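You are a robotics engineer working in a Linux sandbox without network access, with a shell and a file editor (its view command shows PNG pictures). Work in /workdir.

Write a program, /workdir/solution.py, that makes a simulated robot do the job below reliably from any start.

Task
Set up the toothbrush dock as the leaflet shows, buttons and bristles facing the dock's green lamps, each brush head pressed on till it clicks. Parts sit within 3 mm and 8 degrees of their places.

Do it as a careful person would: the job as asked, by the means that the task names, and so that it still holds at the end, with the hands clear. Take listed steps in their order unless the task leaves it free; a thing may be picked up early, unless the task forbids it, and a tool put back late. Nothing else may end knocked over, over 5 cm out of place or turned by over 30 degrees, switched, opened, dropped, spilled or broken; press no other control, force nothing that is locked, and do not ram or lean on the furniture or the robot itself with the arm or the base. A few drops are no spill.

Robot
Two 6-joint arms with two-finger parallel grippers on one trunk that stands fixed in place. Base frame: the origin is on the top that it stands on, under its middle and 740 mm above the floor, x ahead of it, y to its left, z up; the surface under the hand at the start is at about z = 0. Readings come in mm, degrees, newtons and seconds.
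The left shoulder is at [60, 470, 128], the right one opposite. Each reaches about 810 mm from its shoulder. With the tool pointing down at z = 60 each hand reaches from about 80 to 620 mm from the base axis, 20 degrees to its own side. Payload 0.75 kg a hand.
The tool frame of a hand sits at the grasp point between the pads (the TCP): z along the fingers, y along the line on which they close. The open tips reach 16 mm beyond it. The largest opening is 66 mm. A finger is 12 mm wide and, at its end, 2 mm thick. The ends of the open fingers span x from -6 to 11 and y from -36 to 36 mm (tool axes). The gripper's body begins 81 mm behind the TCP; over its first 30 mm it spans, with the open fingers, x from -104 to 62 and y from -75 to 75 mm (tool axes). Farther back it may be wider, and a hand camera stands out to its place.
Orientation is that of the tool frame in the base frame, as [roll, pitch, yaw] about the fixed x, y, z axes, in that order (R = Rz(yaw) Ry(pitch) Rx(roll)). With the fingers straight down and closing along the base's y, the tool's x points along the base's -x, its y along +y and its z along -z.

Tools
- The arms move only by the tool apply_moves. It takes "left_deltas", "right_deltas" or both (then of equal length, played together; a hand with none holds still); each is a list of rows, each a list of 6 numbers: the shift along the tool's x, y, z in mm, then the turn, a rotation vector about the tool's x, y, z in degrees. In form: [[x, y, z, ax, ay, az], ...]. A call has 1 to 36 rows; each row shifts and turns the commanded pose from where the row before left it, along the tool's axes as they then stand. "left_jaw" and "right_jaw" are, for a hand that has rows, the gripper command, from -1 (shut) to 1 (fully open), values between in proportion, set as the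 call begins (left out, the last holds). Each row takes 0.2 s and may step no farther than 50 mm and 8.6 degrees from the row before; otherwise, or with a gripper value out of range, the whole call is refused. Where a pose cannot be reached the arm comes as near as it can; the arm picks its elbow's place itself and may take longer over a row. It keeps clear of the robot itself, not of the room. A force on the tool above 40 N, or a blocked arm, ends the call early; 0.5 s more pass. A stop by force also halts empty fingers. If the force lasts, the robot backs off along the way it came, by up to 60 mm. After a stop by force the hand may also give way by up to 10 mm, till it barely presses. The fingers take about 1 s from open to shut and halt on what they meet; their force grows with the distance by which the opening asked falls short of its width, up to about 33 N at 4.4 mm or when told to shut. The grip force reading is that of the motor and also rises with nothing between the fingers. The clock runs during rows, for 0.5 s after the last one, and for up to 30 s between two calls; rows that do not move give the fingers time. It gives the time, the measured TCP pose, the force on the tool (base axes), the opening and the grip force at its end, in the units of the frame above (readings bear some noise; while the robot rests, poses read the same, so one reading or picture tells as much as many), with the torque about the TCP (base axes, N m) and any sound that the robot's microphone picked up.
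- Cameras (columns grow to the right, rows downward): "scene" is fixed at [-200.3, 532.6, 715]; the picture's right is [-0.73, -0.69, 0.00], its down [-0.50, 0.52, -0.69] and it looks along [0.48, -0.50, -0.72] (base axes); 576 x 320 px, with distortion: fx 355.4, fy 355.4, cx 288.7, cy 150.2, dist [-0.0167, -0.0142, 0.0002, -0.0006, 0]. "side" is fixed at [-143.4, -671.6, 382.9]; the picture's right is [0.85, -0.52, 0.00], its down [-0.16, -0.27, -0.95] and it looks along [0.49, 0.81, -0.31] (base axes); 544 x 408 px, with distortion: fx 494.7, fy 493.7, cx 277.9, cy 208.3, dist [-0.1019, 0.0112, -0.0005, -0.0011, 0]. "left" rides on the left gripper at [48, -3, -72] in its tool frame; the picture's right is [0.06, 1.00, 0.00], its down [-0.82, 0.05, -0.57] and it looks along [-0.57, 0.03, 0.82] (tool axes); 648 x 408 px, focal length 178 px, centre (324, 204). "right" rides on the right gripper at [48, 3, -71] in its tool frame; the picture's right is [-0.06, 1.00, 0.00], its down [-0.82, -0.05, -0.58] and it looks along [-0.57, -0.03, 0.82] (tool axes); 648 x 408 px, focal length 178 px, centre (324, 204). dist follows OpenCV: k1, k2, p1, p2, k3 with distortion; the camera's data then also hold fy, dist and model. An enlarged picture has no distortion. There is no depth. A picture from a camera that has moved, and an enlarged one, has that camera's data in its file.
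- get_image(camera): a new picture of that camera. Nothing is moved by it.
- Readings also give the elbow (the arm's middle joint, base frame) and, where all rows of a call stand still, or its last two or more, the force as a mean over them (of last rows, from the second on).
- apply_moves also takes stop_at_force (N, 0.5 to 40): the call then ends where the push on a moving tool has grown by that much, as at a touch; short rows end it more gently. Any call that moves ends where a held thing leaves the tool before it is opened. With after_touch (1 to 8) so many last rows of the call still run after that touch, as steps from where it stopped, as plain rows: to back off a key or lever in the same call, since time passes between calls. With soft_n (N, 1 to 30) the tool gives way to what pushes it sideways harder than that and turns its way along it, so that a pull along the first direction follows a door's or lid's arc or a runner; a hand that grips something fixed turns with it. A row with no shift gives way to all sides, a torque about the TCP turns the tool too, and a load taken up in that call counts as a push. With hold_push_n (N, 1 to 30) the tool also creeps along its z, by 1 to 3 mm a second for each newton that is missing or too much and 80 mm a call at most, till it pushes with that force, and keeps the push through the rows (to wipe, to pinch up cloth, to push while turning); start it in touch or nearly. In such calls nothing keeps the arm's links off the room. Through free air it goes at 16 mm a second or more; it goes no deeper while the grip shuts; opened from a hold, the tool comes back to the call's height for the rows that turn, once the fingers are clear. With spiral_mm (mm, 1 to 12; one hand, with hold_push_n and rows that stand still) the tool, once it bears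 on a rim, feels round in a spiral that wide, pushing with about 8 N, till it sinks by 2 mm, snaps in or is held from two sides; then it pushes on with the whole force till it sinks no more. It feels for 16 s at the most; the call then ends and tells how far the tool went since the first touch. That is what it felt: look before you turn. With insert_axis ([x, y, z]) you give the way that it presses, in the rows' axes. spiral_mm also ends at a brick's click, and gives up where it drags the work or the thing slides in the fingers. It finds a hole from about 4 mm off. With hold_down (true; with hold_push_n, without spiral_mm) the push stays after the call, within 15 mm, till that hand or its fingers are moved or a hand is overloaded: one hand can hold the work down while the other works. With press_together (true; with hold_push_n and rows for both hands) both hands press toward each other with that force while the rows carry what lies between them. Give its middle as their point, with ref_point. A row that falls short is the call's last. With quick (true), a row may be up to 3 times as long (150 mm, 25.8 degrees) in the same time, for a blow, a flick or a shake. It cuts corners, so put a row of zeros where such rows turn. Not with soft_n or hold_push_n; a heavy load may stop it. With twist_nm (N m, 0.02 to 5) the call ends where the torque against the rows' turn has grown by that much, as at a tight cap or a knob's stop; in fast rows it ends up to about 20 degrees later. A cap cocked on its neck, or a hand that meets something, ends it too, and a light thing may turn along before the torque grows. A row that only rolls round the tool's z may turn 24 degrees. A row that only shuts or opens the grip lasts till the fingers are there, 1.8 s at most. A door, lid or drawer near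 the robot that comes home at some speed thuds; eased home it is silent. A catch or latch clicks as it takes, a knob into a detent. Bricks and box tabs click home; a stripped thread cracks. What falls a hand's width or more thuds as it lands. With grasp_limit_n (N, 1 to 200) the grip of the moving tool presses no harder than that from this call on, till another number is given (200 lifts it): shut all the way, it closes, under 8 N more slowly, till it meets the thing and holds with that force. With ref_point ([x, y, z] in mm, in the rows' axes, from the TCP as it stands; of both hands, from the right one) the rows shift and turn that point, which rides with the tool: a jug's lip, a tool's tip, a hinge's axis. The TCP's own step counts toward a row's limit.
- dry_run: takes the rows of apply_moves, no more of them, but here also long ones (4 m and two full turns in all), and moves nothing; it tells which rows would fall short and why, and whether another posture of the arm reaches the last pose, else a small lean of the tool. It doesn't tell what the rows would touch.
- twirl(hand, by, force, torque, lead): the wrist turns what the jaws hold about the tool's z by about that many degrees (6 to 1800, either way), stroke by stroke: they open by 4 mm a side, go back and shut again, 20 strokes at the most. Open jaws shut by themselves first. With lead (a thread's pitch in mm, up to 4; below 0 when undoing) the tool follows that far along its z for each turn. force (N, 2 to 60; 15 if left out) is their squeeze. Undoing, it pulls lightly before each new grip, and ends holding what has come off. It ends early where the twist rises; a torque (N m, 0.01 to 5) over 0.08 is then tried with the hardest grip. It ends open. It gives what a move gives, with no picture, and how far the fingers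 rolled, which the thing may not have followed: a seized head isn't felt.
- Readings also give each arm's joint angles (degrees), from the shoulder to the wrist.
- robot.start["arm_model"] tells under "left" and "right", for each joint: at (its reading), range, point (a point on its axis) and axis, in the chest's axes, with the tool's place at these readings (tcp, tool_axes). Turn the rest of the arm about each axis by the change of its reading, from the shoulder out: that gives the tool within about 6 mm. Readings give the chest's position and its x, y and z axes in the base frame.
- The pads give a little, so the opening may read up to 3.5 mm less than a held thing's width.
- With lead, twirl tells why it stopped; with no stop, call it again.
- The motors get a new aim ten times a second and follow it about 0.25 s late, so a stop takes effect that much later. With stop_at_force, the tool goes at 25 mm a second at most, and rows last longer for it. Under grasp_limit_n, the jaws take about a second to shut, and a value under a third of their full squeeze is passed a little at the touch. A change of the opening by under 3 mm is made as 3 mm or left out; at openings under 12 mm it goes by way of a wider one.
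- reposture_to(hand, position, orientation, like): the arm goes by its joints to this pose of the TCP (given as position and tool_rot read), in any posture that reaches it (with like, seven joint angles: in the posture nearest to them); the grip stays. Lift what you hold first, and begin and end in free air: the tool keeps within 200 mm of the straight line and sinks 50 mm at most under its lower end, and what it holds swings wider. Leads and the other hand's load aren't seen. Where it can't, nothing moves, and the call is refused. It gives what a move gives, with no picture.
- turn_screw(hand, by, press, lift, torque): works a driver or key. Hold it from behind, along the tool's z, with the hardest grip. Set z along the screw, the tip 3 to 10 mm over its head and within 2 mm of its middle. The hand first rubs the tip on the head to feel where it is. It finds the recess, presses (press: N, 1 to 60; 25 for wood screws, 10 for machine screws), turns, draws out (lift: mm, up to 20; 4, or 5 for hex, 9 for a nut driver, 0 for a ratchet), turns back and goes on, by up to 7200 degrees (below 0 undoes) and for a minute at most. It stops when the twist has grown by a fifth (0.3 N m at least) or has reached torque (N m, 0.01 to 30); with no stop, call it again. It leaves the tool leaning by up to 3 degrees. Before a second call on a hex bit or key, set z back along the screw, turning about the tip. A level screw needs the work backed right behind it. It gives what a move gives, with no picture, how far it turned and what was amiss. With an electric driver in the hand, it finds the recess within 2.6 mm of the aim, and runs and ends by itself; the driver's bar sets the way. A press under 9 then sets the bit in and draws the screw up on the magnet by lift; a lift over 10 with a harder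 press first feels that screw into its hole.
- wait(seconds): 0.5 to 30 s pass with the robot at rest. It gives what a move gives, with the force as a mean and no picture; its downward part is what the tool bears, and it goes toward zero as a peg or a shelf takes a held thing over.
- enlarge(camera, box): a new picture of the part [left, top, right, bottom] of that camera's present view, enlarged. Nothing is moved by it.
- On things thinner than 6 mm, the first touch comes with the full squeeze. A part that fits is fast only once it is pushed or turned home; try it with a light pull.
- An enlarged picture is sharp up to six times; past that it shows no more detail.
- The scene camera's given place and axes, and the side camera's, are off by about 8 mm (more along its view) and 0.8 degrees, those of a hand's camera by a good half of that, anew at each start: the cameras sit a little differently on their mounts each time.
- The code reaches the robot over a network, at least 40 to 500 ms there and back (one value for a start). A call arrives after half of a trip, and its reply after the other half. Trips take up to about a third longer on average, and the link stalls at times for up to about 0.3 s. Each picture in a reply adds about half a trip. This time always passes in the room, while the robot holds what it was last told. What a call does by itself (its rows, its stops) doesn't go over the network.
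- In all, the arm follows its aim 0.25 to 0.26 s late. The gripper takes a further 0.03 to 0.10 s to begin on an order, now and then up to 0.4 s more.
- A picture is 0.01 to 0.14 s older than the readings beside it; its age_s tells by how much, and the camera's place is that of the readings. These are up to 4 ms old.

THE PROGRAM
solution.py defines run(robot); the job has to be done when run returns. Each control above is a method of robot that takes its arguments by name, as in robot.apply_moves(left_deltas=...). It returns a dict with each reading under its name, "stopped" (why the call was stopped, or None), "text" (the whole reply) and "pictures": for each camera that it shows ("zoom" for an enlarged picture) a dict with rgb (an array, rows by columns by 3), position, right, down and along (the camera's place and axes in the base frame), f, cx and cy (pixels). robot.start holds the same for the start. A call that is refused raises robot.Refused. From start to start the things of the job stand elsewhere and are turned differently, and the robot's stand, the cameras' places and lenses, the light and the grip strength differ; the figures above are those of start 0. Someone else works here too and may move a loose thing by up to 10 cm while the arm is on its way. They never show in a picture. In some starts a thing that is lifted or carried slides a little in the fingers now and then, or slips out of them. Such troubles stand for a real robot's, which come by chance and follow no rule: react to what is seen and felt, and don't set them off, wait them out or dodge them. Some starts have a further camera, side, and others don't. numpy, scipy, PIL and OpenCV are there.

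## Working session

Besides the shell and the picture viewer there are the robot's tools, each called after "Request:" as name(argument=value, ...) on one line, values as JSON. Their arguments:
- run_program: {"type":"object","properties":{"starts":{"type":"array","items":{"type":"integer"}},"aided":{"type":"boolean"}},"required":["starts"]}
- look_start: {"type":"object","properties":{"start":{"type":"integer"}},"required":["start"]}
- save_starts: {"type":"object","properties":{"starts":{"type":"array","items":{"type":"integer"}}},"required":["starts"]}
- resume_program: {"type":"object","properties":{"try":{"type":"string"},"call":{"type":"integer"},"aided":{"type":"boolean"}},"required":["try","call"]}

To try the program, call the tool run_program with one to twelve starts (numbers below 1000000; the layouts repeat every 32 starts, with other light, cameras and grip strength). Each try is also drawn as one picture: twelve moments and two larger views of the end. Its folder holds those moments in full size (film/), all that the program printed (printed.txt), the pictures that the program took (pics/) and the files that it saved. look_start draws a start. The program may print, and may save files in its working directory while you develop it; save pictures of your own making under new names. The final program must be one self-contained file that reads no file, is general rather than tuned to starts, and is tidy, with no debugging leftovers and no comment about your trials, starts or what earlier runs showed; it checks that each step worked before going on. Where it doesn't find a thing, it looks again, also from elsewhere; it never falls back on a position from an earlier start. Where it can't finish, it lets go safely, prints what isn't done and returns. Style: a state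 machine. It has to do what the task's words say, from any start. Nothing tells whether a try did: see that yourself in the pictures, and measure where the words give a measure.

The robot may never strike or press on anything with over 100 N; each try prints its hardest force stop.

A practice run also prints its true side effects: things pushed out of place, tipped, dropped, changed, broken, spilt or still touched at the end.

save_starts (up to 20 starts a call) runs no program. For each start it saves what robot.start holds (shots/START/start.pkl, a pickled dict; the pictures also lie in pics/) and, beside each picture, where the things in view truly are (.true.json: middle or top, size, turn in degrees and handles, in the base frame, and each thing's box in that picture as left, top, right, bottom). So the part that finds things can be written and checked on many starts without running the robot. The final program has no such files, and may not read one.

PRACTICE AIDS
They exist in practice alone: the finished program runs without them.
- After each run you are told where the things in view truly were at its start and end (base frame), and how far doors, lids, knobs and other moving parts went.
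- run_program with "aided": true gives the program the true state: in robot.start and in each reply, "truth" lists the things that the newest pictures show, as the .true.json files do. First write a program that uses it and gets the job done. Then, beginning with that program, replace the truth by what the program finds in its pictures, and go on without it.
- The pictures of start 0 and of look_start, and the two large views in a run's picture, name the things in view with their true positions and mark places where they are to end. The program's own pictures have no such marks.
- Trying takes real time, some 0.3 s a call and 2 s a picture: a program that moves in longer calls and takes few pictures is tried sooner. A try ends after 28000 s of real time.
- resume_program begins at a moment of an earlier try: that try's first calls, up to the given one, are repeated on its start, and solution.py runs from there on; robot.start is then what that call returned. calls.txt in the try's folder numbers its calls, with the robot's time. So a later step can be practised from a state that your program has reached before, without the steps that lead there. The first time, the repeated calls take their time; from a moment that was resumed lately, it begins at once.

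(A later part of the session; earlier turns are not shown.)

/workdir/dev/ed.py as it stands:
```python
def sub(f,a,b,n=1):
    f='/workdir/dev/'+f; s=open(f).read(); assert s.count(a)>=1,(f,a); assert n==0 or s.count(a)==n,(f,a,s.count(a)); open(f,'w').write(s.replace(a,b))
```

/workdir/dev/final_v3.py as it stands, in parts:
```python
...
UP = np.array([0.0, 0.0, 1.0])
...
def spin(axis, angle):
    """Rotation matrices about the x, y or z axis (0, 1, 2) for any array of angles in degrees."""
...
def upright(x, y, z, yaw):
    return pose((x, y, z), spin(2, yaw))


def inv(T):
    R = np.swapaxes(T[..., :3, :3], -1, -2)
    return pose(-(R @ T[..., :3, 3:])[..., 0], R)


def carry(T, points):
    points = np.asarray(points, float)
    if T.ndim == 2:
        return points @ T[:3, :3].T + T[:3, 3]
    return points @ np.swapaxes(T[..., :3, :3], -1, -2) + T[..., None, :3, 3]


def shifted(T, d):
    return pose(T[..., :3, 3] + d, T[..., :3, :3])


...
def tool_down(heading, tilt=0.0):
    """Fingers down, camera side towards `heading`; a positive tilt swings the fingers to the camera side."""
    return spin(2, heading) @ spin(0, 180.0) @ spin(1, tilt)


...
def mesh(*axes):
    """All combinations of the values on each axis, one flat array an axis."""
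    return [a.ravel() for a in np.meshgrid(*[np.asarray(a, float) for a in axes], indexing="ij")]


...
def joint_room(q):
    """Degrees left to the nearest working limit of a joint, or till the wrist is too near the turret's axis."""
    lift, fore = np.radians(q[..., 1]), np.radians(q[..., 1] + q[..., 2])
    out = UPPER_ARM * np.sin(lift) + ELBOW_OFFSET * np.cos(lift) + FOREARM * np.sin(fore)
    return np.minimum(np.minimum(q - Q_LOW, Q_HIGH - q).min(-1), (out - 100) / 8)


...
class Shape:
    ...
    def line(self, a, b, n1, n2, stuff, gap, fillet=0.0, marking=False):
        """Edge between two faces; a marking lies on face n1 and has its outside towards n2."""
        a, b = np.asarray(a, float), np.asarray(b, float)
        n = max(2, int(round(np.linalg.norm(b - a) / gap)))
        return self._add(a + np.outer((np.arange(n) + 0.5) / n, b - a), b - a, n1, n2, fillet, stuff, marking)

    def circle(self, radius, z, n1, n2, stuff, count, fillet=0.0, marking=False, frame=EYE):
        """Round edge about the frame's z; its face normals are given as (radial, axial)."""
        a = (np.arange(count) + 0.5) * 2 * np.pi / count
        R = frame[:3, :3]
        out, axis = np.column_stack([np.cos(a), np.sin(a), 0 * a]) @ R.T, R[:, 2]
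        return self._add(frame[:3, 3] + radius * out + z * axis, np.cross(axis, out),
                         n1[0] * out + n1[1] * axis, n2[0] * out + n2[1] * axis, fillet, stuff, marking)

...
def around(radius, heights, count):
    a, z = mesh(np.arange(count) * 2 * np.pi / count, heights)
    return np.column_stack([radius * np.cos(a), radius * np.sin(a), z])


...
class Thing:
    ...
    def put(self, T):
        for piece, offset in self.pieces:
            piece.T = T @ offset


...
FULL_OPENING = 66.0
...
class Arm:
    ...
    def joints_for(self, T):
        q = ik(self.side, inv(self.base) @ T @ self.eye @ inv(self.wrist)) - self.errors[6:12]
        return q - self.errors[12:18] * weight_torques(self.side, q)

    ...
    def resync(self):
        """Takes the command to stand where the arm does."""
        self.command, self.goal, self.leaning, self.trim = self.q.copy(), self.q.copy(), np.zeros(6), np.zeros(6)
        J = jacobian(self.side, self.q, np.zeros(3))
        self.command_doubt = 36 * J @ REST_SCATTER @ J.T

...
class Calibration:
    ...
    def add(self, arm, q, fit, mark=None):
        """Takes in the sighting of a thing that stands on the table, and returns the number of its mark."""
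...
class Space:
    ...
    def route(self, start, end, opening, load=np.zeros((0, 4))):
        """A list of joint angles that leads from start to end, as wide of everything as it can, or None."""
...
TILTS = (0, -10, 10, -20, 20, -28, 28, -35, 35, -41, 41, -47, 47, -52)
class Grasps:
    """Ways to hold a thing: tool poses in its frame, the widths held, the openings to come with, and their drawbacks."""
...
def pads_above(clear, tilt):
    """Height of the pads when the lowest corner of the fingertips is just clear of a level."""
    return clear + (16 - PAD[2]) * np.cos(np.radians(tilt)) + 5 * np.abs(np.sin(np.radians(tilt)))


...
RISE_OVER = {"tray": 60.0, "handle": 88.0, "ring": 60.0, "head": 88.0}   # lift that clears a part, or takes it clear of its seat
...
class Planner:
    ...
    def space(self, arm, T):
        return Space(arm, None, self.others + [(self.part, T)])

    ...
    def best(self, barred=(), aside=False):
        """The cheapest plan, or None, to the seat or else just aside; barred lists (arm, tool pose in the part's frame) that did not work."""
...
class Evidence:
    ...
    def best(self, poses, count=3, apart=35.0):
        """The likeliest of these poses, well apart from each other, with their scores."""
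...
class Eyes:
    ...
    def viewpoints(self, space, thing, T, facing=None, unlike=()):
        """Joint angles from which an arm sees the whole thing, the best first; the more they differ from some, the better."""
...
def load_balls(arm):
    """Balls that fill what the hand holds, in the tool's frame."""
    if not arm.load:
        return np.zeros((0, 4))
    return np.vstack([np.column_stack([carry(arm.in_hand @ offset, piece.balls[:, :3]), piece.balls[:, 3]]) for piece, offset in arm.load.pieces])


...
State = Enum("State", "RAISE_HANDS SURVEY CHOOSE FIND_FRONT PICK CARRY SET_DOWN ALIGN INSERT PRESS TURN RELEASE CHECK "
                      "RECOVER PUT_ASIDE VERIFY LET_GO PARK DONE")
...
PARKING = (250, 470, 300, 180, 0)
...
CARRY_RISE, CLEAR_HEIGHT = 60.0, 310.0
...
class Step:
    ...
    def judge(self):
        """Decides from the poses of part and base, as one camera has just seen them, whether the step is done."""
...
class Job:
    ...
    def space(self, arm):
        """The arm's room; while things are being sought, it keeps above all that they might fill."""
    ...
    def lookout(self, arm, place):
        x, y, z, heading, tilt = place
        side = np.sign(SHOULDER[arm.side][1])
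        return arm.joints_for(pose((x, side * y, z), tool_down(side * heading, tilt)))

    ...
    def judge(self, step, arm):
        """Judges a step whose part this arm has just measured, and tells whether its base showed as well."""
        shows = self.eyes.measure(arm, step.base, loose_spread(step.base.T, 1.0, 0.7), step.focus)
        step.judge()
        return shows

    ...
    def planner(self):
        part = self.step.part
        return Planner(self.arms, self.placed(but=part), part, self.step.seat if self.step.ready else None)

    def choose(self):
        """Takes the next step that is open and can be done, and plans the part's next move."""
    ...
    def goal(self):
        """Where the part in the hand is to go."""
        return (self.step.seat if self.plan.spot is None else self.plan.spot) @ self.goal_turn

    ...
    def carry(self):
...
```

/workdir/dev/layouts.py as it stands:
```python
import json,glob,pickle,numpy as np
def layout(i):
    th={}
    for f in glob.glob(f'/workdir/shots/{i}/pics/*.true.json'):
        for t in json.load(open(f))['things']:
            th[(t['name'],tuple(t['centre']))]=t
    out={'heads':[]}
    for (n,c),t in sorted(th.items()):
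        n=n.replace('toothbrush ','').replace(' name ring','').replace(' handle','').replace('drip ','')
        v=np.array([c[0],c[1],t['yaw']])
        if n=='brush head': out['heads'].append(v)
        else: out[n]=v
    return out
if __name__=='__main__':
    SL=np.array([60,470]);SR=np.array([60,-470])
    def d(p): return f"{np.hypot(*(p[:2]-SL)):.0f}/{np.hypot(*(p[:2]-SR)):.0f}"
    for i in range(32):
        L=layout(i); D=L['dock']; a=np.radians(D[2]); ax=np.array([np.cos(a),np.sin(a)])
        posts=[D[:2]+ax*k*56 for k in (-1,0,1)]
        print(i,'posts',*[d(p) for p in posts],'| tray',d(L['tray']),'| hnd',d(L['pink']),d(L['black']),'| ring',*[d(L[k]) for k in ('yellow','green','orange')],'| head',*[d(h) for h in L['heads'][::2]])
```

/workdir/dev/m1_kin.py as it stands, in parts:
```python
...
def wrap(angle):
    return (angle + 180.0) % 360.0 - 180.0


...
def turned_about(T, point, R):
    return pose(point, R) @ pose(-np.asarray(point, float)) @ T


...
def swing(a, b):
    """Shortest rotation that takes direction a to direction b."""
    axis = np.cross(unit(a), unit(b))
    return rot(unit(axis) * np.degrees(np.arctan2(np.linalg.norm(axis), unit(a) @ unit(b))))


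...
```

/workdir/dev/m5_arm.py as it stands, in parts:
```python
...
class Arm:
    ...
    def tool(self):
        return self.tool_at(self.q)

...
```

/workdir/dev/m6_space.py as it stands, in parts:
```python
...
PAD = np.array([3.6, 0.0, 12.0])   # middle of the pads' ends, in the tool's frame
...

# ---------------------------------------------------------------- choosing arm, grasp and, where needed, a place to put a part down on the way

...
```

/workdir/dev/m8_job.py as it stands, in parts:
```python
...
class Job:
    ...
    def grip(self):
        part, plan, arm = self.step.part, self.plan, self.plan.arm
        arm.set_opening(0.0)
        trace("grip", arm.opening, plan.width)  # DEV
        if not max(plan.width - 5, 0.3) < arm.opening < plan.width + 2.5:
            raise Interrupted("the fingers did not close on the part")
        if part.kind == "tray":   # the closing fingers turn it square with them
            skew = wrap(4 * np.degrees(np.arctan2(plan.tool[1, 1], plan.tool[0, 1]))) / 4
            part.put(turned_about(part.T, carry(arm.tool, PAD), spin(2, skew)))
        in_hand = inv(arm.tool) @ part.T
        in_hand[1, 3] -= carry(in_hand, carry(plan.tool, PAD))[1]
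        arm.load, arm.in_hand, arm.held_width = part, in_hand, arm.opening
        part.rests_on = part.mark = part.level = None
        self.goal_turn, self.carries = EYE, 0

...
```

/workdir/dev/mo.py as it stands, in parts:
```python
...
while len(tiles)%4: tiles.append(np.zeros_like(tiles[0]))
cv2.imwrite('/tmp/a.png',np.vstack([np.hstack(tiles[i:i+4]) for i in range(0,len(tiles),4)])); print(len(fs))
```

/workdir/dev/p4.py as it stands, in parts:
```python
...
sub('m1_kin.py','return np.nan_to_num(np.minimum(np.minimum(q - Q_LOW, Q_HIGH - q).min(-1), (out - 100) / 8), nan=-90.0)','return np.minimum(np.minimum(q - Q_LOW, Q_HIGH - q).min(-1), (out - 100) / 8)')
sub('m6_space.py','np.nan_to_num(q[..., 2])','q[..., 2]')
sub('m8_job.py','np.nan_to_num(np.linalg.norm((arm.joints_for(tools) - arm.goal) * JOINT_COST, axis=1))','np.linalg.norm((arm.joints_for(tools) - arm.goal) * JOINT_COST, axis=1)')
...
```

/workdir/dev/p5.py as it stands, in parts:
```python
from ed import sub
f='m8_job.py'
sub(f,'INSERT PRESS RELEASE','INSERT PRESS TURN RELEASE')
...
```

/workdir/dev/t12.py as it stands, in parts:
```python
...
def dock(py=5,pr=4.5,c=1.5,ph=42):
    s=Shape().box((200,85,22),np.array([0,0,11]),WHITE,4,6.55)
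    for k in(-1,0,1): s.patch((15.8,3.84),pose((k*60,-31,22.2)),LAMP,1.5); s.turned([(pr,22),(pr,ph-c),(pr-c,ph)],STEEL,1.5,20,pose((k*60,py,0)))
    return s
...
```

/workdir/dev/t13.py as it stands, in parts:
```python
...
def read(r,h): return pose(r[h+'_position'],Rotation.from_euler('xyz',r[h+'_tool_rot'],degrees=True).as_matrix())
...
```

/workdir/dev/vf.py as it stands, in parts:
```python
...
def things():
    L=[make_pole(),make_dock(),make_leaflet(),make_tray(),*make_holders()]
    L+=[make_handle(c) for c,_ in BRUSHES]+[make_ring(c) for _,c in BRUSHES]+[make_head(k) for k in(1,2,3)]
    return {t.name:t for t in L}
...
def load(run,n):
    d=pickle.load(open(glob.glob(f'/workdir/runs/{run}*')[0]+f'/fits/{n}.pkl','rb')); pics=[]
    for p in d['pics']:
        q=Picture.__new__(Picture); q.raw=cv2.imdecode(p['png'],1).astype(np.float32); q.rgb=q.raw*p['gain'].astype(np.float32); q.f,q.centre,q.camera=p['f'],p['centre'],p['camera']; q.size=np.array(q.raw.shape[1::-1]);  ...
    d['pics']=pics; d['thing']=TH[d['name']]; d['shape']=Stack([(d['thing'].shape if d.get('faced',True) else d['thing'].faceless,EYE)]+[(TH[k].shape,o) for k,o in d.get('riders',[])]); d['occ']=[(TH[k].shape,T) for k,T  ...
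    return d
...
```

```bash
cd /workdir/dev; sed -n 1,214p m4_parts.py | cut -c1-170
```

```text
from m3_edge import *  # BUILD-DROP
# ---------------------------------------------------------------- the things of the job (mm; buttons, bristles and lamps face -y)

FACING_FRONT = spin(0, 90.0)
DOCK_TOP, POST_PITCH, POST_Y, POST_TOP = 24.0, 60.0, 5.4, 42.0
TRAY_FLOOR = 4.0
SHOULDER_TOP, COLLAR_TOP, SHAFT_TOP = 140.2, 149.3, 175.0
PANEL_MIDDLE, CUP_MIDDLE = np.array([0, -12, 81.3]), np.array([0, 0, 71.0])
BRUSH_TOP = 255.0   # of a finished brush on the dock
BRUSHES = ((PINK, YELLOW), (BLACK, GREEN), (TEAL, ORANGE))   # handle and ring, from the left as the lamps face you
COLOUR_NAMES = {PINK: "pink", BLACK: "black", TEAL: "teal", YELLOW: "yellow", GREEN: "green", ORANGE: "orange"}


def dock_shape():
    shape = Shape().box((200, 85, 22), (0, 0, DOCK_TOP - 11), ROUNDED, 4, 6.55)
    for k in (-1, 0, 1):
        shape.patch((15.8, 3.84), pose((k * POST_PITCH, -31, DOCK_TOP + 0.2)), LAMP, 1.5)
    return shape


def tray_shape():
    shape = Shape().box((172, 56, 16), (0, 0, 8), SLATE, 4, 1.0, solid=False).patch((166.7, 50.7), pose((0, 0, 15.55)), WHITE, 4, hollow=True)
    for k in (-1, 0, 1):
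        shape.circle(5.45, TRAY_FLOOR, (0, 1), (-1, 0), SLATE, 28, marking=True, frame=pose((k * POST_PITCH, 0, 0)))
    for k in (-1, 1):
        shape.solid(box_corners((171.4, 1.9, 15.4), (0, k * 26.75, 8))).solid(box_corners((1.9, 55.4, 15.4), (k * 84.75, 0, 8)))
    return shape.solid(box_corners((171.4, 55.4, 3.4), (0, 0, 2)))


def handle_shape(colour, panel=True):
    shape = Shape().turned([(12.0, 0), (13.9, 3), (13.9, 30), (14.0, 60), (13.9, 90), (13.25, 115), (11.85, 139), (10.6, SHOULDER_TOP)], colour, 2.5, 32)
    shape.thin_below(85.0, 0 if colour == BLACK else 1)   # seen from above, its glossy flanks mirror what lies around
    shape.turned([(6.55, SHOULDER_TOP), (6.55, COLLAR_TOP - 1.1), (5.45, COLLAR_TOP)], WHITE, 1.7)
    shape.turned([(2.04, COLLAR_TOP), (2.04, SHAFT_TOP - 0.6), (1.44, SHAFT_TOP)], STEEL, 1.7, 12)
    if panel:
        shape.box((10.55, 5, 61.5), PANEL_MIDDLE, WHITE, 2, 0.8)
        for side in (-1, 1):
            for (y0, z0), (y1, z1) in (((-12.8, 53), (-12.7, 90)), ((-12.7, 90), (-12.15, 110))):
                shape.line((side * 5.275, y0, z0), (side * 5.275, y1, z1), (side, 0, 0), (0, -1, 0), colour, 2, marking=True)
        shape.circle(4.55, 15.1, (0, 1), (1, 0), BUTTON, 16, marking=True, frame=pose((0, 0, 100.3), FACING_FRONT))
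    return shape


def ring_shape(colour):
    shape = Shape().turned([(11.05, 0), (11.5, 0.45), (11.5, 8.55), (11.05, 9)], colour, 1.6, 56)
    shape.bore = radius, low, high = 6.92, 0.85, 8.15
    shape.circle(radius + low, 9, (0, 1), (-1, 1), colour, 40)
    return shape.circle(radius, high, (-1, 1), (-1, 0), colour, 40).circle(radius, low, (-1, 0), (-1, -1), colour, 40)


def head_shape():
    shape = Shape(plain=True).turned([(7.7, 0), (7.7, 6.5), (7.52, 14.5), (6.8, 24.5), (5.73, 35.5), (4.25, 47.5), (3.55, 56.5), (3.6, 65.5)], SHADED, 2)
    cup = pose(CUP_MIDDLE, FACING_FRONT)
    return shape.turned([(4.4, -3.6), (6.55, -1.5), (6.55, 3.9)], SHADED, 1.3, frame=cup).turned([(6.0, 3.9), (6.0, 11.35)], SHADED, 1.3, frame=cup)


def finger_shape(width):
    """Both fingers in the tool's frame at an opening."""
    shape = Shape()
    for s in (-1, 1):
        y = s * (width / 2 - 0.08)
        front, back, outer = np.array([8.6, y, 16]), np.array([-1.4, y, 16]), np.array([8.6, y + s * 1.75, 16])
        rise_front, rise_back = np.array([0.201, s * 0.448, -1]), np.array([-0.359, s * 0.101, -1])
        shape.line(outer + rise_front, outer + 22 * rise_front, (1, 0, -0.3), (0, s, 1), BLACK, 0.7, marking=True)
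        shape.line(front - (0.7, 0, 0), back + (0.7, 0, 0), (0, -s * 0.3, -1), (0, -s, 1), BLACK, 0.4, marking=True)
        shape.line(back + rise_back, back + 40 * rise_back, (1, 0, 0), (-0.3, -s, 0), BLACK, 1.2, marking=True)
    return shape


def finger_hull(width, side):
    return np.array([(x, side * (width / 2 + y), 16 - up) for up in (0, 85)
                     for x in (-1.4 - 0.36 * up, 8.6 + 0.2 * up) for y in (0.1 * up, 1.75 + 0.45 * up)])


def finger_cover(width):
    """What the fingers hide from the hand's camera, in the tool's frame."""
    return Shape().solid(finger_hull(width, -1)).solid(finger_hull(width, 1))


def balls_along(a, b, radius, count):
    return np.column_stack([np.linspace(a, b, count), np.full(count, radius)])


def around(radius, heights, count):
    a, z = mesh(np.arange(count) * 2 * np.pi / count, heights)
    return np.column_stack([radius * np.cos(a), radius * np.sin(a), z])


def slab_probes(size, z):
    """Points on a flat thing and points just beside it."""
    x, y = mesh(np.linspace(-1, 1, 8) * (size[0] / 2 - 9), np.linspace(-1, 1, 3) * (size[1] / 2 - 9))
    inner = np.column_stack([x, y, 0 * x + z])
    x, y = np.hstack([mesh(np.linspace(-0.85, 0.85, 7), (-1, 1)), mesh((-1, 1), np.linspace(-0.6, 0.6, 4))])
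    return inner, np.column_stack([x * (size[0] / 2 + 14), y * (size[1] / 2 + 14), 0 * x + size[2] / 2])


def panel_faces(T, camera):
    """Whether the panel of a handle at this pose faces a camera squarely enough for its edges to tell the handle's turn."""
    return unit(carry(inv(T), camera[:3, 3]) - PANEL_MIDDLE)[1] < -0.17


class Thing:
    """Something on the table: how it looks, the room it takes (boxes, rods and balls) and where it is."""

    def __init__(self, name, kind, shape, stuff, size, probes, boxes=None, rods=(), balls=np.zeros((0, 4))):
        self.name, self.kind, self.shape, self.stuff, self.size = name, kind, shape, stuff, np.array(size, float)
        self.inner, self.outer = probes
        self.middle = self.size * UP / 2
        self.boxes = [(pose(self.middle), self.size / 2)] if boxes is None else boxes
        self.rods, self.balls = rods, balls
        self.T = None          # pose, while it is known
        self.was = None        # its pose before it was lost
        self.misses = 0        # searches in a row that did not find it
        self.fell_at = None    # where it left the fingers, if it did
        self.faced = True      # whether it is known where its front is
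        self.sighted = False   # of a handle: whether its panel was seen squarely since it last moved
        self.faceless = None   # of a handle: its shape without the panel
        self.level = None      # its height, while it stands upright on something known
        self.rests_on = None   # the thing that carries it, if it isn't the table
        self.riders = {}       # the things that sit fast on it, with their poses in its frame
        self.mark = None       # its number in the calibration
        self.last_view = None  # the arm that last measured it, and its joint angles then
        self.holder = None     # the holder that it comes in
        self.slots = []        # of a holder: where its parts stand

    @property
    def top(self):
        return min(self.size[2] + (5.0 if self.was is None else self.was[2, 3]), BRUSH_TOP)

    @property
    def rides(self):
        return self.rests_on is not None and self in self.rests_on.riders

    @property
    def pieces(self):
        return [(self, EYE)] + list(self.riders.items())

    def whole(self, T, camera):
        """The shape of the thing at a pose, with its riders; a handle's panel counts only if it faces the camera."""
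        front = self.faced and panel_faces(T, camera)
        return Stack([(piece.shape if front or piece.faceless is None else piece.faceless, offset) for piece, offset in self.pieces])

    def bounds(self, margin=0.0):
        """Corners of a box round the thing and its riders."""
        size = np.append(self.size[:2], max(offset[2, 3] + piece.size[2] for piece, offset in self.pieces))
        return box_corners(size + 2 * margin, size * UP / 2)

    def put(self, T):
        for piece, offset in self.pieces:
            piece.T = T @ offset


def make_dock():
    size = (200, 85, DOCK_TOP)
    posts = [((k * POST_PITCH, POST_Y, 20), (k * POST_PITCH, POST_Y, POST_TOP - 4.5), 4.5) for k in (-1, 0, 1)]
    return Thing("dock", "dock", dock_shape(), WHITE, size, slab_probes(size, DOCK_TOP), rods=posts)


def make_tray():
    size = (172, 56, 16)
    x, y = mesh(np.linspace(-78, 78, 9), (-20, 0, 20))
    walls = [(pose((0, k * 26.8, 8)), np.array([86, 1.2, 8])) for k in (-1, 1)] + [(pose((k * 84.8, 0, 8)), np.array([1.2, 28, 8])) for k in (-1, 1)]
    return Thing("drip tray", "tray", tray_shape(), SLATE, size, slab_probes(size, 8), walls, balls=np.column_stack([x, y, 0 * x + 8, 0 * x + 8]))


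def make_handle(colour):
    probes = around(3, np.linspace(22, 130, 8), 2), np.vstack([around(26, (40, 85, 125), 6), around(4, (-22, 172), 3)])
    handle = Thing(COLOUR_NAMES[colour] + " handle", "handle", handle_shape(colour), colour, (28, 28, SHAFT_TOP), probes, [],
                   [((0, 0, 14), (0, 0, 128), 14), ((0, 0, 140), (0, 0, 170), 5)], balls_along((0, 0, 14), (0, 0, 130), 14, 8))
    handle.faced, handle.faceless = False, handle_shape(colour, panel=False)
    return handle


def make_ring(colour):
    return Thing(COLOUR_NAMES[colour] + " ring", "ring", ring_shape(colour), colour, (23, 23, 9), (around(9.2, [6], 10), around(21, [4], 10)), [],
                 [((0, 0, -2), (0, 0, -1), 11.5)], np.column_stack([around(7, [4.5], 6), np.full(6, 4.5)]))


def make_head(number):
    probes = around(1, np.linspace(5, 70, 9), 2), np.vstack([around(18, (10, 35, 60), 6), around(3, (-13, 90), 3)])
    return Thing(f"brush head {number}", "head", head_shape(), WHITE, (15.4, 15.4, 77.5), probes, [],
                 [((0, 0, 8), (0, 0, 61), 7.5), ((0, 0, 70.5), (0, -5, 70.5), 7.5)], balls_along((0, 0, 8), (0, -2, 69.5), 8, 5))


def make_holder(name, size, pitch, level, peg_top=0.0):
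    holder = Thing(name, "holder", Shape().box(size, (0, 0, size[2] / 2), WOOD, 4, 1.0), WOOD, size, slab_probes(size, size[2]),
                   rods=[((k * pitch, 0, 0), (k * pitch, 0, peg_top - 2), 2) for k in (-1, 0, 1) if peg_top])
    holder.slots = [pose((k * pitch, 0, level)) for k in (-1, 0, 1)]
    return holder


def make_holders():
    return make_holder("handle block", (200, 56, 24), 65, 5), make_holder("peg board", (170, 50, 12), 55, 12, 28)


def make_leaflet():
    face = pose((0, -48, 132.5), spin(0, 90 - np.degrees(np.arctan2(96, 265))))
    shape = Shape().patch((420, 282), face, WHITE, 8).solid(np.array([(x, y, z) for x in (-210, 210) for y, z in ((-95, 0), (96, 0), (0, 264))]))
    x, y = mesh(np.linspace(-198, 198, 9), (-130, -90, -30, 40))
    inner = carry(face, np.column_stack([x, y, 0 * x]))
    x, y = np.hstack([mesh(np.linspace(-200, 200, 9), [-162]), mesh((-232, 232), (-135, -115, -95, -70))])
    boxes = [(face @ pose((0, 0, -10)), np.array([210, 141, 10])), (pose((0, 48, 132.5)), np.array([210, 48, 132.5]))]
    return Thing("leaflet", "leaflet", shape, WHITE, (420, 193, 265), (inner, carry(face, np.column_stack([x, y, 0 * x]))), boxes)


def make_pole():
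    """The pole between the arms, which is part of the robot."""
    foot, knee = np.array([0.0, 0, 108]), np.array([-156.0, -5, 573])
    shape = Shape().turned([(52, 0), (52, 112)], BLACK, 200, 4).turned([(25, 0), (25, 490)], BLACK, 900, 4, pose(foot, swing(UP, knee - foot)))
    pole = Thing("pole", "pole", shape, BLACK, (330, 104, 580), (None, None), [], [((0, 0, 0), (0, 0, 66), 54), (foot, knee, 28)])
    pole.T = EYE
    return pole
```

```bash
cd /workdir/dev; cat > g1.py <<'EOF'
"""random layouts like the real ones, planned with the program's own logic"""
import sys,time,pickle,importlib.util
spec=importlib.util.spec_from_file_location('S',sys.argv[1]); S=importlib.util.module_from_spec(spec); spec.loader.exec_module(S)
globals().update({k:v for k,v in vars(S).items() if not k.startswith('__')})
from layouts import layout
REAL=[layout(i) for i in range(32)]
for i,x in ((3,(414,57,-90)),(20,(670,157,-88)),(5,(670,100,-90))): REAL[i]['leaflet']=np.array(x,float)
for L in REAL:
    L.setdefault('peg board',np.mean(L['heads'],0))
SIZE={'dock':(200,85),'tray':(172,56),'handle block':(200,56),'peg board':(170,50),'leaflet':(420,193),'yellow':(23,23),'green':(23,23),'orange':(23,23)}
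def outline(k,v):
    a,b=SIZE[k]
    if a==23: P=around(11.5,[0],12)[:,:2]
    else:
        x,y=np.hstack([mesh(np.linspace(-1,1,21),(-1,0,1)),mesh((-1,1),np.linspace(-1,1,9))]); P=np.column_stack([x*a/2,y*b/2])
    return P@spin(2,v[2])[:2,:2].T+v[:2]
FIXED=[(np.array([0,0.]),54),(np.array([60,470.]),105),(np.array([60,-470.]),105)]
def gap(P,Q): return np.linalg.norm(P[:,None]-Q[None],axis=2).min()
def fixed_gap(P): return min(np.linalg.norm(P-c,axis=1).min()-r for c,r in FIXED)
def make(seed):
    rng=np.random.default_rng(seed); base=REAL[rng.integers(32)]; X=base['leaflet'][0]+rng.normal()*15
    out={}
    for k in ('leaflet','handle block','peg board','dock','tray','yellow','green','orange'):
        for _ in range(3000):
            src=REAL[rng.integers(32)]; kk=rng.choice(['yellow','green','orange']) if SIZE[k][0]==23 else k
            v=src[kk]+[X-src['leaflet'][0],0,0]
            v=v+rng.normal(size=3)*((0,25,3) if k=='leaflet' else (25,25,8))
            if k in('dock','tray'): v[2]=rng.uniform(-180,180)
            P=outline(k,v)
            if fixed_gap(P)>15 and all(gap(P,outline(o,w))>22 for o,w in out.items()) and (k=='leaflet' or P[:,0].max()<X+80): out[k]=v; break
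        else: return make(seed+100000)
    return out
class R: pass
def world(L):
    r=R(); r.start=pickle.load(open('/workdir/shots/0/start.pkl','rb')); job=Job(r)
    up=lambda v,z=0: upright(v[0],v[1],z,v[2])
    by={t.name:t for t in job.things}
    for k,n in (('dock','dock'),('tray','drip tray'),('handle block',)*2,('peg board',)*2,('leaflet',)*2,('yellow','yellow ring'),('green','green ring'),('orange','orange ring')): by[n].T=up(L[k])
    for c,s,turn in (('pink',2,14),('teal',1,8),('black',0,-22)):
        t=by[c+' handle']; t.T=by['handle block'].T@by['handle block'].slots[s]@upright(0,0,0,turn); t.faced=t.sighted=True
    for k in range(3): by[f'brush head {k+1}'].T=by['peg board'].T@by['peg board'].slots[k]
    for t in job.things:
        if t.holder: t.rests_on=t.holder
    for arm in job.arms:
        arm.q=job.lookout(arm,PARKING); arm.resync(); job.parked.add(arm)
    job.searching=False
    return job
def simulate(L):
    job=world(L); notes=[]; worst=0; moves=0
    for t in job.things[1:]:
        if not any(len(job.eyes.viewpoints(job.space(arm),t,t.T,None,())) for arm in job.arms): notes.append('NOVIEW '+t.name)
    for arm in job.arms:
        if not len(job.eyes.viewpoints(job.space(arm),job.dock,job.dock.T,None,())): notes.append('NOCAL '+arm.side)
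    for _ in range(60):
        try: state=job.choose()
        except Lost as e:
            notes.append('NOPLAN %s %s'%(e.args[0].name,e.args[0].T[:2,3].round())); job.step.failures=99; continue
        if state is State.CHOOSE: continue
        if state is not State.PICK: break
        step,plan=job.step,job.plan; part,arm=step.part,plan.arm; moves+=1; worst=max(worst,plan.cost)
        other=job.other(arm); other.q=job.lookout(other,PARKING); other.resync()
        q=arm.joints_for(shifted(part.T@plan.tool,RISE_OVER[part.kind]*UP))
        if joint_room(q)<-0.4 or job.space(arm).route(arm.goal,q,plan.opening) is None:
            notes.append('NOROUTE to '+part.name); step.barred.append((arm,plan.tool)); step.failures+=1; continue
        arm.q=arm.joints_for(shifted(part.T@plan.tool,CARRY_RISE*UP)); arm.resync()
        arm.load,arm.in_hand,arm.opening=part,inv(plan.tool),plan.width
        job.go=lambda a,q: setattr(job,'ok',joint_room(q)>-0.4 and job.space(a).route(a.goal,q,a.opening,load_balls(a)) is not None)
        try:
            job.carries=0; job.carry()
            if not job.ok: notes.append('NOCARRY '+part.name)
        except Interrupted as e: notes.append(f'CARRY {part.name} {e}')
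        part.put(job.goal()); arm.load=None; arm.opening=plan.opening
        arm.q=arm.joints_for(shifted(part.T@plan.tool,RISE_OVER[part.kind]*UP)); arm.resync()
        job.errands=job.errands[1:]; step.done=step.seated=False; part.rests_on=part.holder=None
        if plan.spot is None: step.clicked=True; step.judge()
        else: step.failures+=.5
    return all(s.done for s in job.steps),moves,worst,notes
if __name__=='__main__':
    if sys.argv[2]=='gaps':
        g=sorted((round(gap(outline(a,L[a]),outline(b,L[b]))),i,a,b) for i,L in enumerate(REAL) for a in SIZE for b in SIZE if a<b); print(g[:14])
        print(sorted((round(fixed_gap(outline(a,L[a]))),i,a) for i,L in enumerate(REAL) for a in SIZE)[:10]); sys.exit()
    for seed in range(int(sys.argv[2]),int(sys.argv[3])):
        t=time.time(); L=make(seed); ok,moves,worst,notes=simulate(L)
        print(seed,'ok' if ok else 'FAIL',moves,round(worst),f'{time.time()-t:.0f}s',L['dock'].round(),notes,flush=True)
EOF
export OMP_NUM_THREADS=1 OPENBLAS_NUM_THREADS=1; python3 g1.py final_v3.py gaps; timeout 500 python3 g1.py final_v3.py 0 6
```

```text
[(18, 1, 'dock', 'peg board'), (18, 16, 'leaflet', 'peg board'), (20, 1, 'green', 'peg board'), (22, 1, 'orange', 'peg board'), (23, 30, 'handle block', 'leaflet'), (25, 0, 'dock', 'peg board'), (25, 14, 'green', 'orange'), (25, 21, 'dock', 'leaflet'), (26, 12, 'leaflet', 'yellow'), (28, 31, 'dock', 'handle block'), (29, 3, 'dock', 'leaflet'), (29, 16, 'dock', 'leaflet'), (29, 27, 'green', 'orange'), (30, 0, 'dock', 'leaflet')]
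[(4, 11, 'tray'), (11, 14, 'tray'), (12, 24, 'tray'), (14, 5, 'tray'), (15, 8, 'tray'), (15, 9, 'handle block'), (15, 18, 'yellow'), (16, 1, 'yellow'), (16, 26, 'tray'), (27, 17, 'dock')]
0 ok 10 26 5s [ 227.   69. -170.] []
1 ok 13 25 7s [ 219. -219.  -86.] []
2 ok 14 31 7s [269. 129. 153.] []
3 ok 11 25 5s [ 77. 209. 141.] []
4 ok 12 16 5s [167.  84.   0.] []
5 ok 11 19 4s [215.  93. -39.] []
```

```bash
cd /workdir/dev; export OMP_NUM_THREADS=1 OPENBLAS_NUM_THREADS=1; (timeout 560 python3 g1.py final_v3.py 6 80 > /tmp/g_a.txt 2>&1 &) ; timeout 560 python3 g1.py final_v3.py 80 154 > /tmp/g_b.txt 2>&1; sleep 10; cat /tmp/g_a.txt /tmp/g_b.txt | wc -l; cat /tmp/g_a.txt /tmp/g_b.txt | grep -v "\[\]$" | cut -c1-260
```

```text
148
8 FAIL 0 0 1s [236.  75. 148.] ['NOPLAN drip tray [-14. 263.]']
16 FAIL 0 0 1s [183. 202. -38.] ['NOPLAN drip tray [-105.  263.]']
19 FAIL 0 0 1s [152. 134. -24.] ['NOPLAN drip tray [  4. 270.]']
26 FAIL 0 0 1s [ 37. 180.  43.] ['NOPLAN drip tray [-128.  295.]']
28 ok 13 54 8s [   5.  199. -116.] ['NOCARRY drip tray']
30 FAIL 0 0 1s [ 21. 140. 174.] ['NOPLAN drip tray [-141.  201.]']
31 FAIL 0 0 1s [  5. 197.  58.] ['NOPLAN drip tray [-100.  247.]']
35 FAIL 0 0 1s [ 204.  144. -122.] ['NOPLAN drip tray [-133.  262.]']
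47 FAIL 8 86 5s [-36. 241. -68.] ['NOPLAN yellow ring [-131. -179.]', 'NOPLAN orange ring [-74.  97.]']
51 FAIL 11 62 6s [293.  97. 128.] ['NOPLAN green ring [-34. -82.]']
79 FAIL 7 43 4s [146.  59. 153.] ['NOPLAN yellow ring [ -58. -397.]', 'NOPLAN orange ring [-85.   2.]']
92 FAIL 9 30 5s [186.  49. -63.] ['NOCARRY drip tray', 'NOPLAN orange ring [ 531. -146.]']
106 FAIL 8 40 5s [158. 209.   7.] ['NOPLAN green ring [ -64. -239.]', 'NOPLAN yellow ring [ -91. -179.]']
107 FAIL 0 0 1s [-12. 215.   1.] ['NOPLAN drip tray [-71. 384.]']
109 FAIL 8 24 3s [215.  81. -23.] ['NOPLAN yellow ring [ -42. -209.]']
117 ok 12 15 6s [314.  47.  59.] ['NOROUTE to brush head 3']
129 FAIL 0 0 1s [125.  59. -46.] ['NOPLAN drip tray [-122.  294.]']
132 ok 13 45 7s [258. 105.  -9.] ['NOCARRY drip tray']
```

```bash
cd /workdir/dev; cat > g2.py <<'EOF'
import sys
seeds=list(map(int,sys.argv[2:]))
from g1 import *
tiles=[]
for seed in seeds:
    L=make(seed); im=np.full((400,400,3),255,np.uint8)
    px=lambda p:(int(200-p[1]/3.0),int(300-p[0]/3.0))
    for c,r in FIXED: cv2.circle(im,px(c),int(r/3),(90,90,90),-1)
    for s in(1,-1): cv2.line(im,px((60,470*s)),px((60+600*.242,s*(470-600*.97))),(200,200,200),1)
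    for k,col in zip(SIZE,((200,0,0),(0,0,0),(0,120,200),(0,160,220),(160,160,160),(0,220,220),(0,200,0),(0,120,255))):
        cv2.polylines(im,[cv2.convexHull(np.array([px(p) for p in outline(k,L[k])]))],True,col,2)
    cv2.putText(im,str(seed),(5,20),0,.6,(0,0,0),1); tiles.append(im[40:380])
while len(tiles)%4: tiles.append(0*tiles[0])
cv2.imwrite('/tmp/a.png',np.vstack([np.hstack(tiles[i:i+4]) for i in range(0,len(tiles),4)]))
EOF
python3 g2.py final_v3.py 8 19 92 28 132 117 16 31 35 129 51 109
```

```text
(no output)
```

View /tmp/a.png

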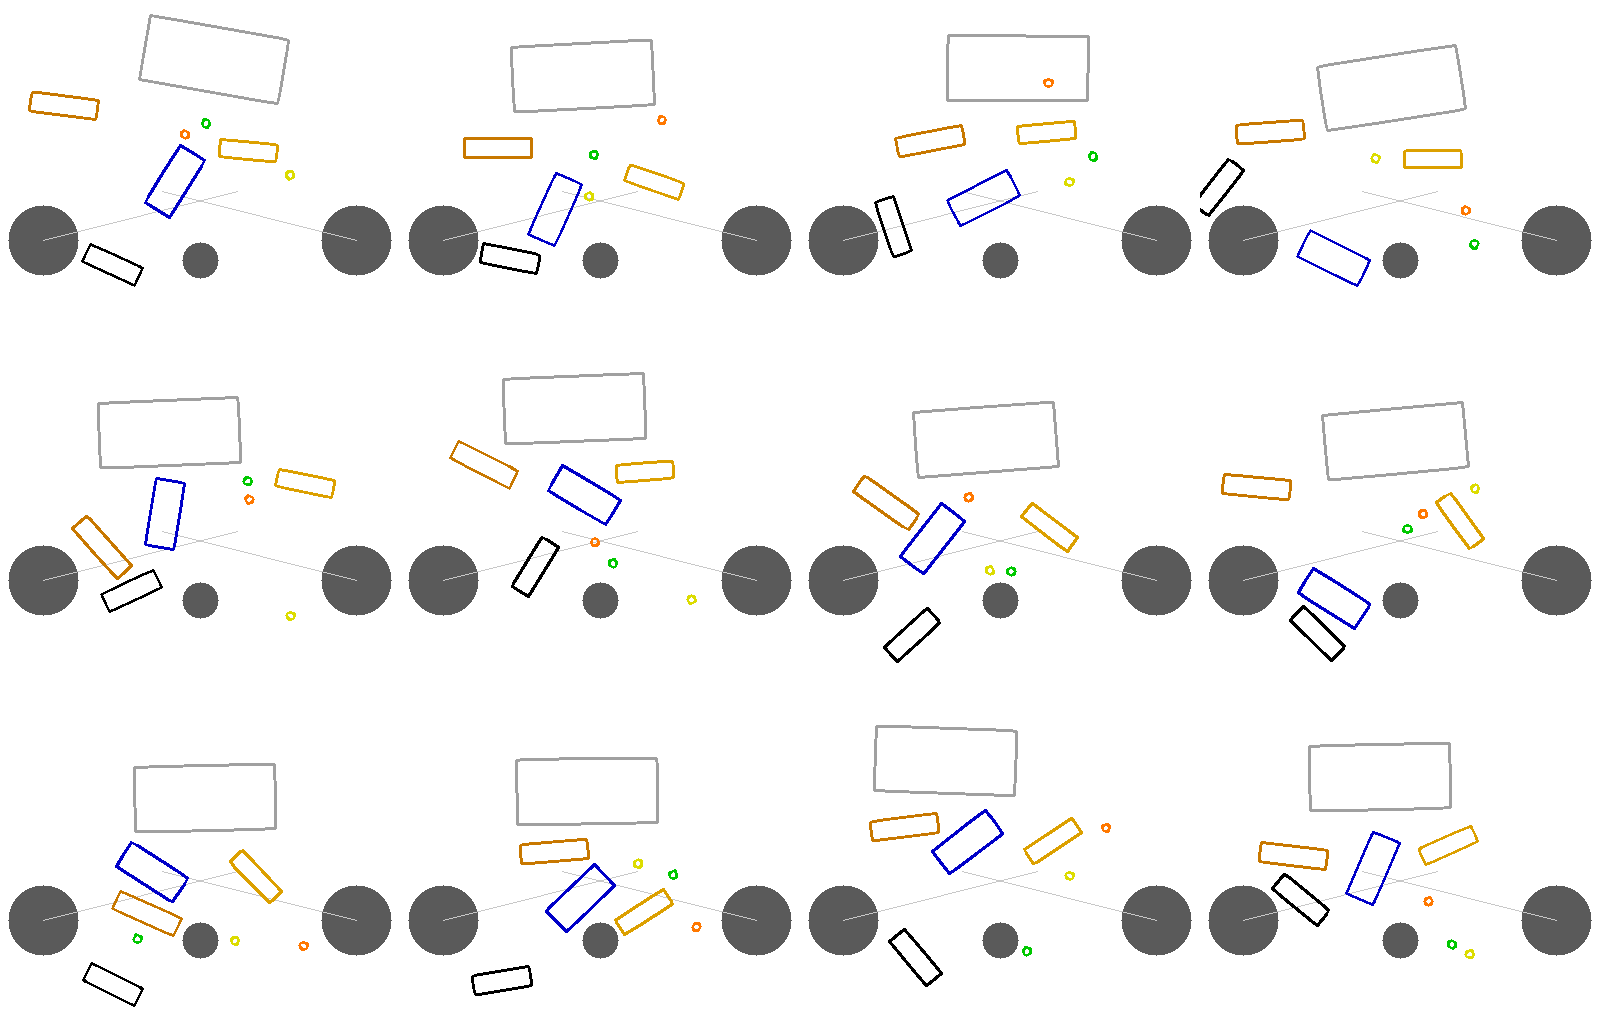

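```bash
cd /workdir/dev; python3 - <<'EOF'
s=open('g1.py').read()
s=s.replace("and (k=='leaflet' or P[:,0].max()<X+80)","and (k=='leaflet' or P[:,0].max()<X+80 and (np.abs((P-out['leaflet'][:2])@spin(2,out['leaflet'][2])[:2,:2])>(210,96)).any(1).all())")
open('g1.py','w').write(s)
EOF
cat > g3.py <<'EOF'
import sys
from g1 import *
def variant(skews,rolls,ends,end_rolls=(0,)):
    def tray_grasps():
        x, heading, tilt = mesh((0, -20, 20, -45, 45, -70, 70), (0, 180), TILTS)
        grasps = Grasps(tool_down(heading, tilt), np.column_stack([x, 0 * x, pads_above(3.5, tilt)]), 56.0, FULL_OPENING, (x / 22) ** 2)
        x, side, heading, skew, roll, tilt = mesh((0, -30, 30, -52, 52, -70, 70), (-1, 1), (0, 180), skews, rolls, TILTS)
        R=spin(2,skew)@spin(0,-side*roll)@tool_down(heading,tilt)
        grasps += Grasps(R, np.column_stack([x, 26.8*side, pads_above(6.0, tilt)+0*roll]), 2.5, 22.0, 25 + (x / 22) ** 2 + 3 * np.abs(skew)+2*roll)
        side, y, heading, roll, tilt = mesh((-1, 1), ends, (-90, 90), end_rolls, TILTS)
        return grasps + Grasps(spin(1,side*roll)@tool_down(heading, tilt), np.column_stack([84.8*side, y, pads_above(4.5, tilt)]), 2.5, 20.0, 45.0+np.abs(y)+2*roll)
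    return tray_grasps
V={'now':variant((0,-18,18),(0,),(0,)),'ends':variant((0,-18,18),(0,),(0,-15,15)),'roll20':variant((0,),(0,20),(0,)),'roll30':variant((0,),(0,15,30),(0,)),'all':variant((0,-18,18),(0,15,30),(0,-15,15),(0,15,30))}
n=0; fails={k:[] for k in V}
for seed in range(int(sys.argv[2]),int(sys.argv[3])):
    L=make(seed); n+=1
    if L['tray'][0]>110: continue
    job=world(L); job.step=job.steps[0]
    for k,f in V.items():
        S.tray_grasps=f
        if job.planner().best() is None: fails[k].append(seed)
        elif k=='now': break
print(n,{k:len(v) for k,v in fails.items()}); print(fails)
print([(s,make(s)['tray'].round().tolist()) for s in fails['all']])
EOF
export OMP_NUM_THREADS=1 OPENBLAS_NUM_THREADS=1; (timeout 570 python3 g3.py final_v3.py 0 250 > /tmp/g_a.txt 2>&1 &) ; timeout 570 python3 g3.py final_v3.py 250 500 > /tmp/g_b.txt 2>&1; sleep 20; cat /tmp/g_a.txt /tmp/g_b.txt
```

```text
250 {'now': 15, 'ends': 15, 'roll20': 12, 'roll30': 12, 'all': 11}
{'now': [8, 16, 19, 26, 30, 31, 35, 107, 129, 155, 162, 191, 206, 207, 229], 'ends': [8, 16, 19, 26, 30, 31, 35, 107, 129, 155, 162, 191, 206, 207, 229], 'roll20': [16, 26, 30, 31, 35, 129, 155, 162, 191, 206, 207, 229], 'roll30': [16, 26, 30, 31, 35, 107, 129, 155, 162, 191, 207, 229], 'all': [26, 30, 31, 35, 107, 129, 155, 162, 191, 207, 229]}
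[(26, [-128.0, 295.0, -59.0]), (30, [-141.0, 201.0, -102.0]), (31, [-100.0, 247.0, 46.0]), (35, [-133.0, 262.0, 63.0]), (107, [-71.0, 384.0, -54.0]), (129, [-122.0, 294.0, 100.0]), (155, [-38.0, 279.0, -70.0]), (162, [-117.0, 247.0, -85.0]), (191, [-33.0, 281.0, -127.0]), (207, [-95.0, 139.0, 81.0]), (229, [4.0, -164.0, 58.0])]
250 {'now': 17, 'ends': 17, 'roll20': 14, 'roll30': 11, 'all': 6}
{'now': [251, 264, 277, 296, 331, 335, 346, 356, 364, 380, 406, 441, 449, 454, 482, 485, 494], 'ends': [251, 264, 277, 296, 331, 335, 346, 356, 364, 380, 406, 441, 449, 454, 482, 485, 494], 'roll20': [264, 277, 331, 335, 346, 356, 380, 406, 441, 449, 454, 482, 485, 494], 'roll30': [264, 331, 335, 346, 356, 380, 406, 454, 482, 485, 494], 'all': [264, 331, 335, 346, 380, 485]}
[(264, [-176.0, 224.0, -112.0]), (331, [-71.0, -132.0, -40.0]), (335, [-45.0, 267.0, -83.0]), (346, [-135.0, 228.0, 37.0]), (380, [-110.0, 266.0, -119.0]), (485, [-53.0, 212.0, -71.0])]
```

```bash
cd /workdir/dev; cat > /tmp/e.py <<'EOF'
from ed import sub
s=open('m6_space.py').read()
i,j=s.index('def tray_grasps():'),s.index('# ---------------------------------------------------------------- choosing arm')
s=s[:i]+'''def tray_grasps():
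    """Grasps across the tray and, for hard places, on one of its walls, if need be askew or leaning in from outside."""
    x, heading, tilt = mesh((0, -20, 20, -45, 45, -70, 70), (0, 180), TILTS)
    grasps = Grasps(tool_down(heading, tilt), np.column_stack([x, 0 * x, pads_above(3.5, tilt)]), 56.0, FULL_OPENING, (x / 22) ** 2)
    for sides, out, places, cost in (((-90, 90), 26.8, (0, -30, 30, -52, 52, -70, 70), 25.0), ((0, 180), 84.8, (0, -14, 14), 45.0)):
        side, along, heading, skew, roll, tilt = mesh(sides, places, (-90, 90), (0, -18, 18), (0, 15, 30), TILTS)
        points = np.einsum("nij,jn->ni", spin(2, side), [0 * along + out, along, pads_above(6.0 + roll / 20, tilt)])
        R = spin(2, side + skew) @ spin(1, roll) @ tool_down(heading, tilt)
        grasps += Grasps(R, points, 2.5, 22.0, cost + (along / 22) ** 2 + 3 * np.abs(skew) + 2 * roll)
    return grasps


'''+s[j:]
open('m6_space.py','w').write(s)
sub('m8_job.py','''        if part.kind == "tray":   # the closing fingers turn it square with them
            skew = wrap(4 * np.degrees(np.arctan2(plan.tool[1, 1], plan.tool[0, 1]))) / 4
            part.put(turned_about(part.T, carry(arm.tool, PAD), spin(2, skew)))
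''','''        if part.kind == "tray":   # the closing fingers turn and tip it square with them
            skew, closing = wrap(4 * np.degrees(np.arctan2(plan.tool[1, 1], plan.tool[0, 1]))) / 4, (part.T @ plan.tool)[:3, 1]
            part.put(turned_about(part.T, carry(arm.tool, PAD), swing(closing * (1, 1, 0), closing) @ spin(2, skew)))
''')
EOF
PYTHONPATH=. python3 /tmp/e.py
cat > x13.py <<'EOF'
# force one kind of wall grasp for the first pick; stop when the tray is done
_tg = tray_grasps
_F = {'first': True}
def tray_grasps():
    g = _tg()
    if _F['first']:
        y = g.tools[:, :3, 1]; roll = np.degrees(np.arcsin(np.abs(y[:, 2]))).round(); end = np.abs(y[:, 0]) > 0.7
        skew = np.abs(wrap(4 * np.degrees(np.arctan2(y[:, 1], y[:, 0]))) / 4).round()
        want = _F['want']
        g.cost = np.where((g.width < 5) & (roll == want[0]) & (skew == want[1]) & (end == want[2]), g.cost - g.cost[(g.width < 5) & (roll == want[0]) & (skew == want[1]) & (end == want[2])].min(), 1000.)
    return g
_ch13 = Job.choose
def _choose13(self):
    if self.steps[0].done: return State.PARK
    k = int(round(self.robot.start['left_position'][0] * 10 + self.robot.start['right_position'][0] * 10))
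    _F['want'] = WANTS[k % len(WANTS)]
    r = _ch13(self)
    if _F['first']: print('want', _F['want'])
    _F['first'] = False
    return r
Job.choose = _choose13
WANTS = ((30, 0, False), (30, 18, False), (30, 0, True), (15, 18, True))
EOF
python3 build.py x13.py; sed -n '/def measure_load/,/^    def [a-z_]*(self/p' m7_eyes.py
```

```text
2629 lines
    def measure_load(self, arm):
        """Whether the part shows in the fingers; if so, the arm learns how it sits there, since it may have slid."""
        part = arm.load
        pad = pose(carry(inv(arm.in_hand), PAD), inv(arm.in_hand)[:3, :3])
        pic = self.picture(arm, carry(part.T, part.shape.corners), 14.0)
        fit = self.fit(pic, part, part.T, moved_spread(pad, spread_of(1.0, 0.5, 1.0, 0.7, 1.3, 1.3)), expected=True)
        slides = [pad @ step_of((0, 0, 0, 0, tilt, 0)) @ inv(pad) for tilt in (-13, 13)] + list(spins_of(part))
        wide = moved_spread(pad, spread_of(4, 1, 4, 2, 6, 5))
        fit = better(fit, self.fit(pic, part, part.T, wide, slides))
        if part.kind != "ring" and not (fit and fit.share > 0.75):
            slips = np.outer((-60, -45, -30, -15, 15, 30, 45, 60), (1, 0, 0)) if part.kind == "tray" else np.outer((-10, -20, -30), UP)
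            fit = better(fit, self.fit(pic, part, part.T, wide, pose(slips)))
        if fit:
            part.put(fit.T)
            arm.in_hand = inv(arm.tool_at(pic.q)) @ fit.T
        return fit is not None

    def identify(self, arm, thing, T, cov, mark=None):
```

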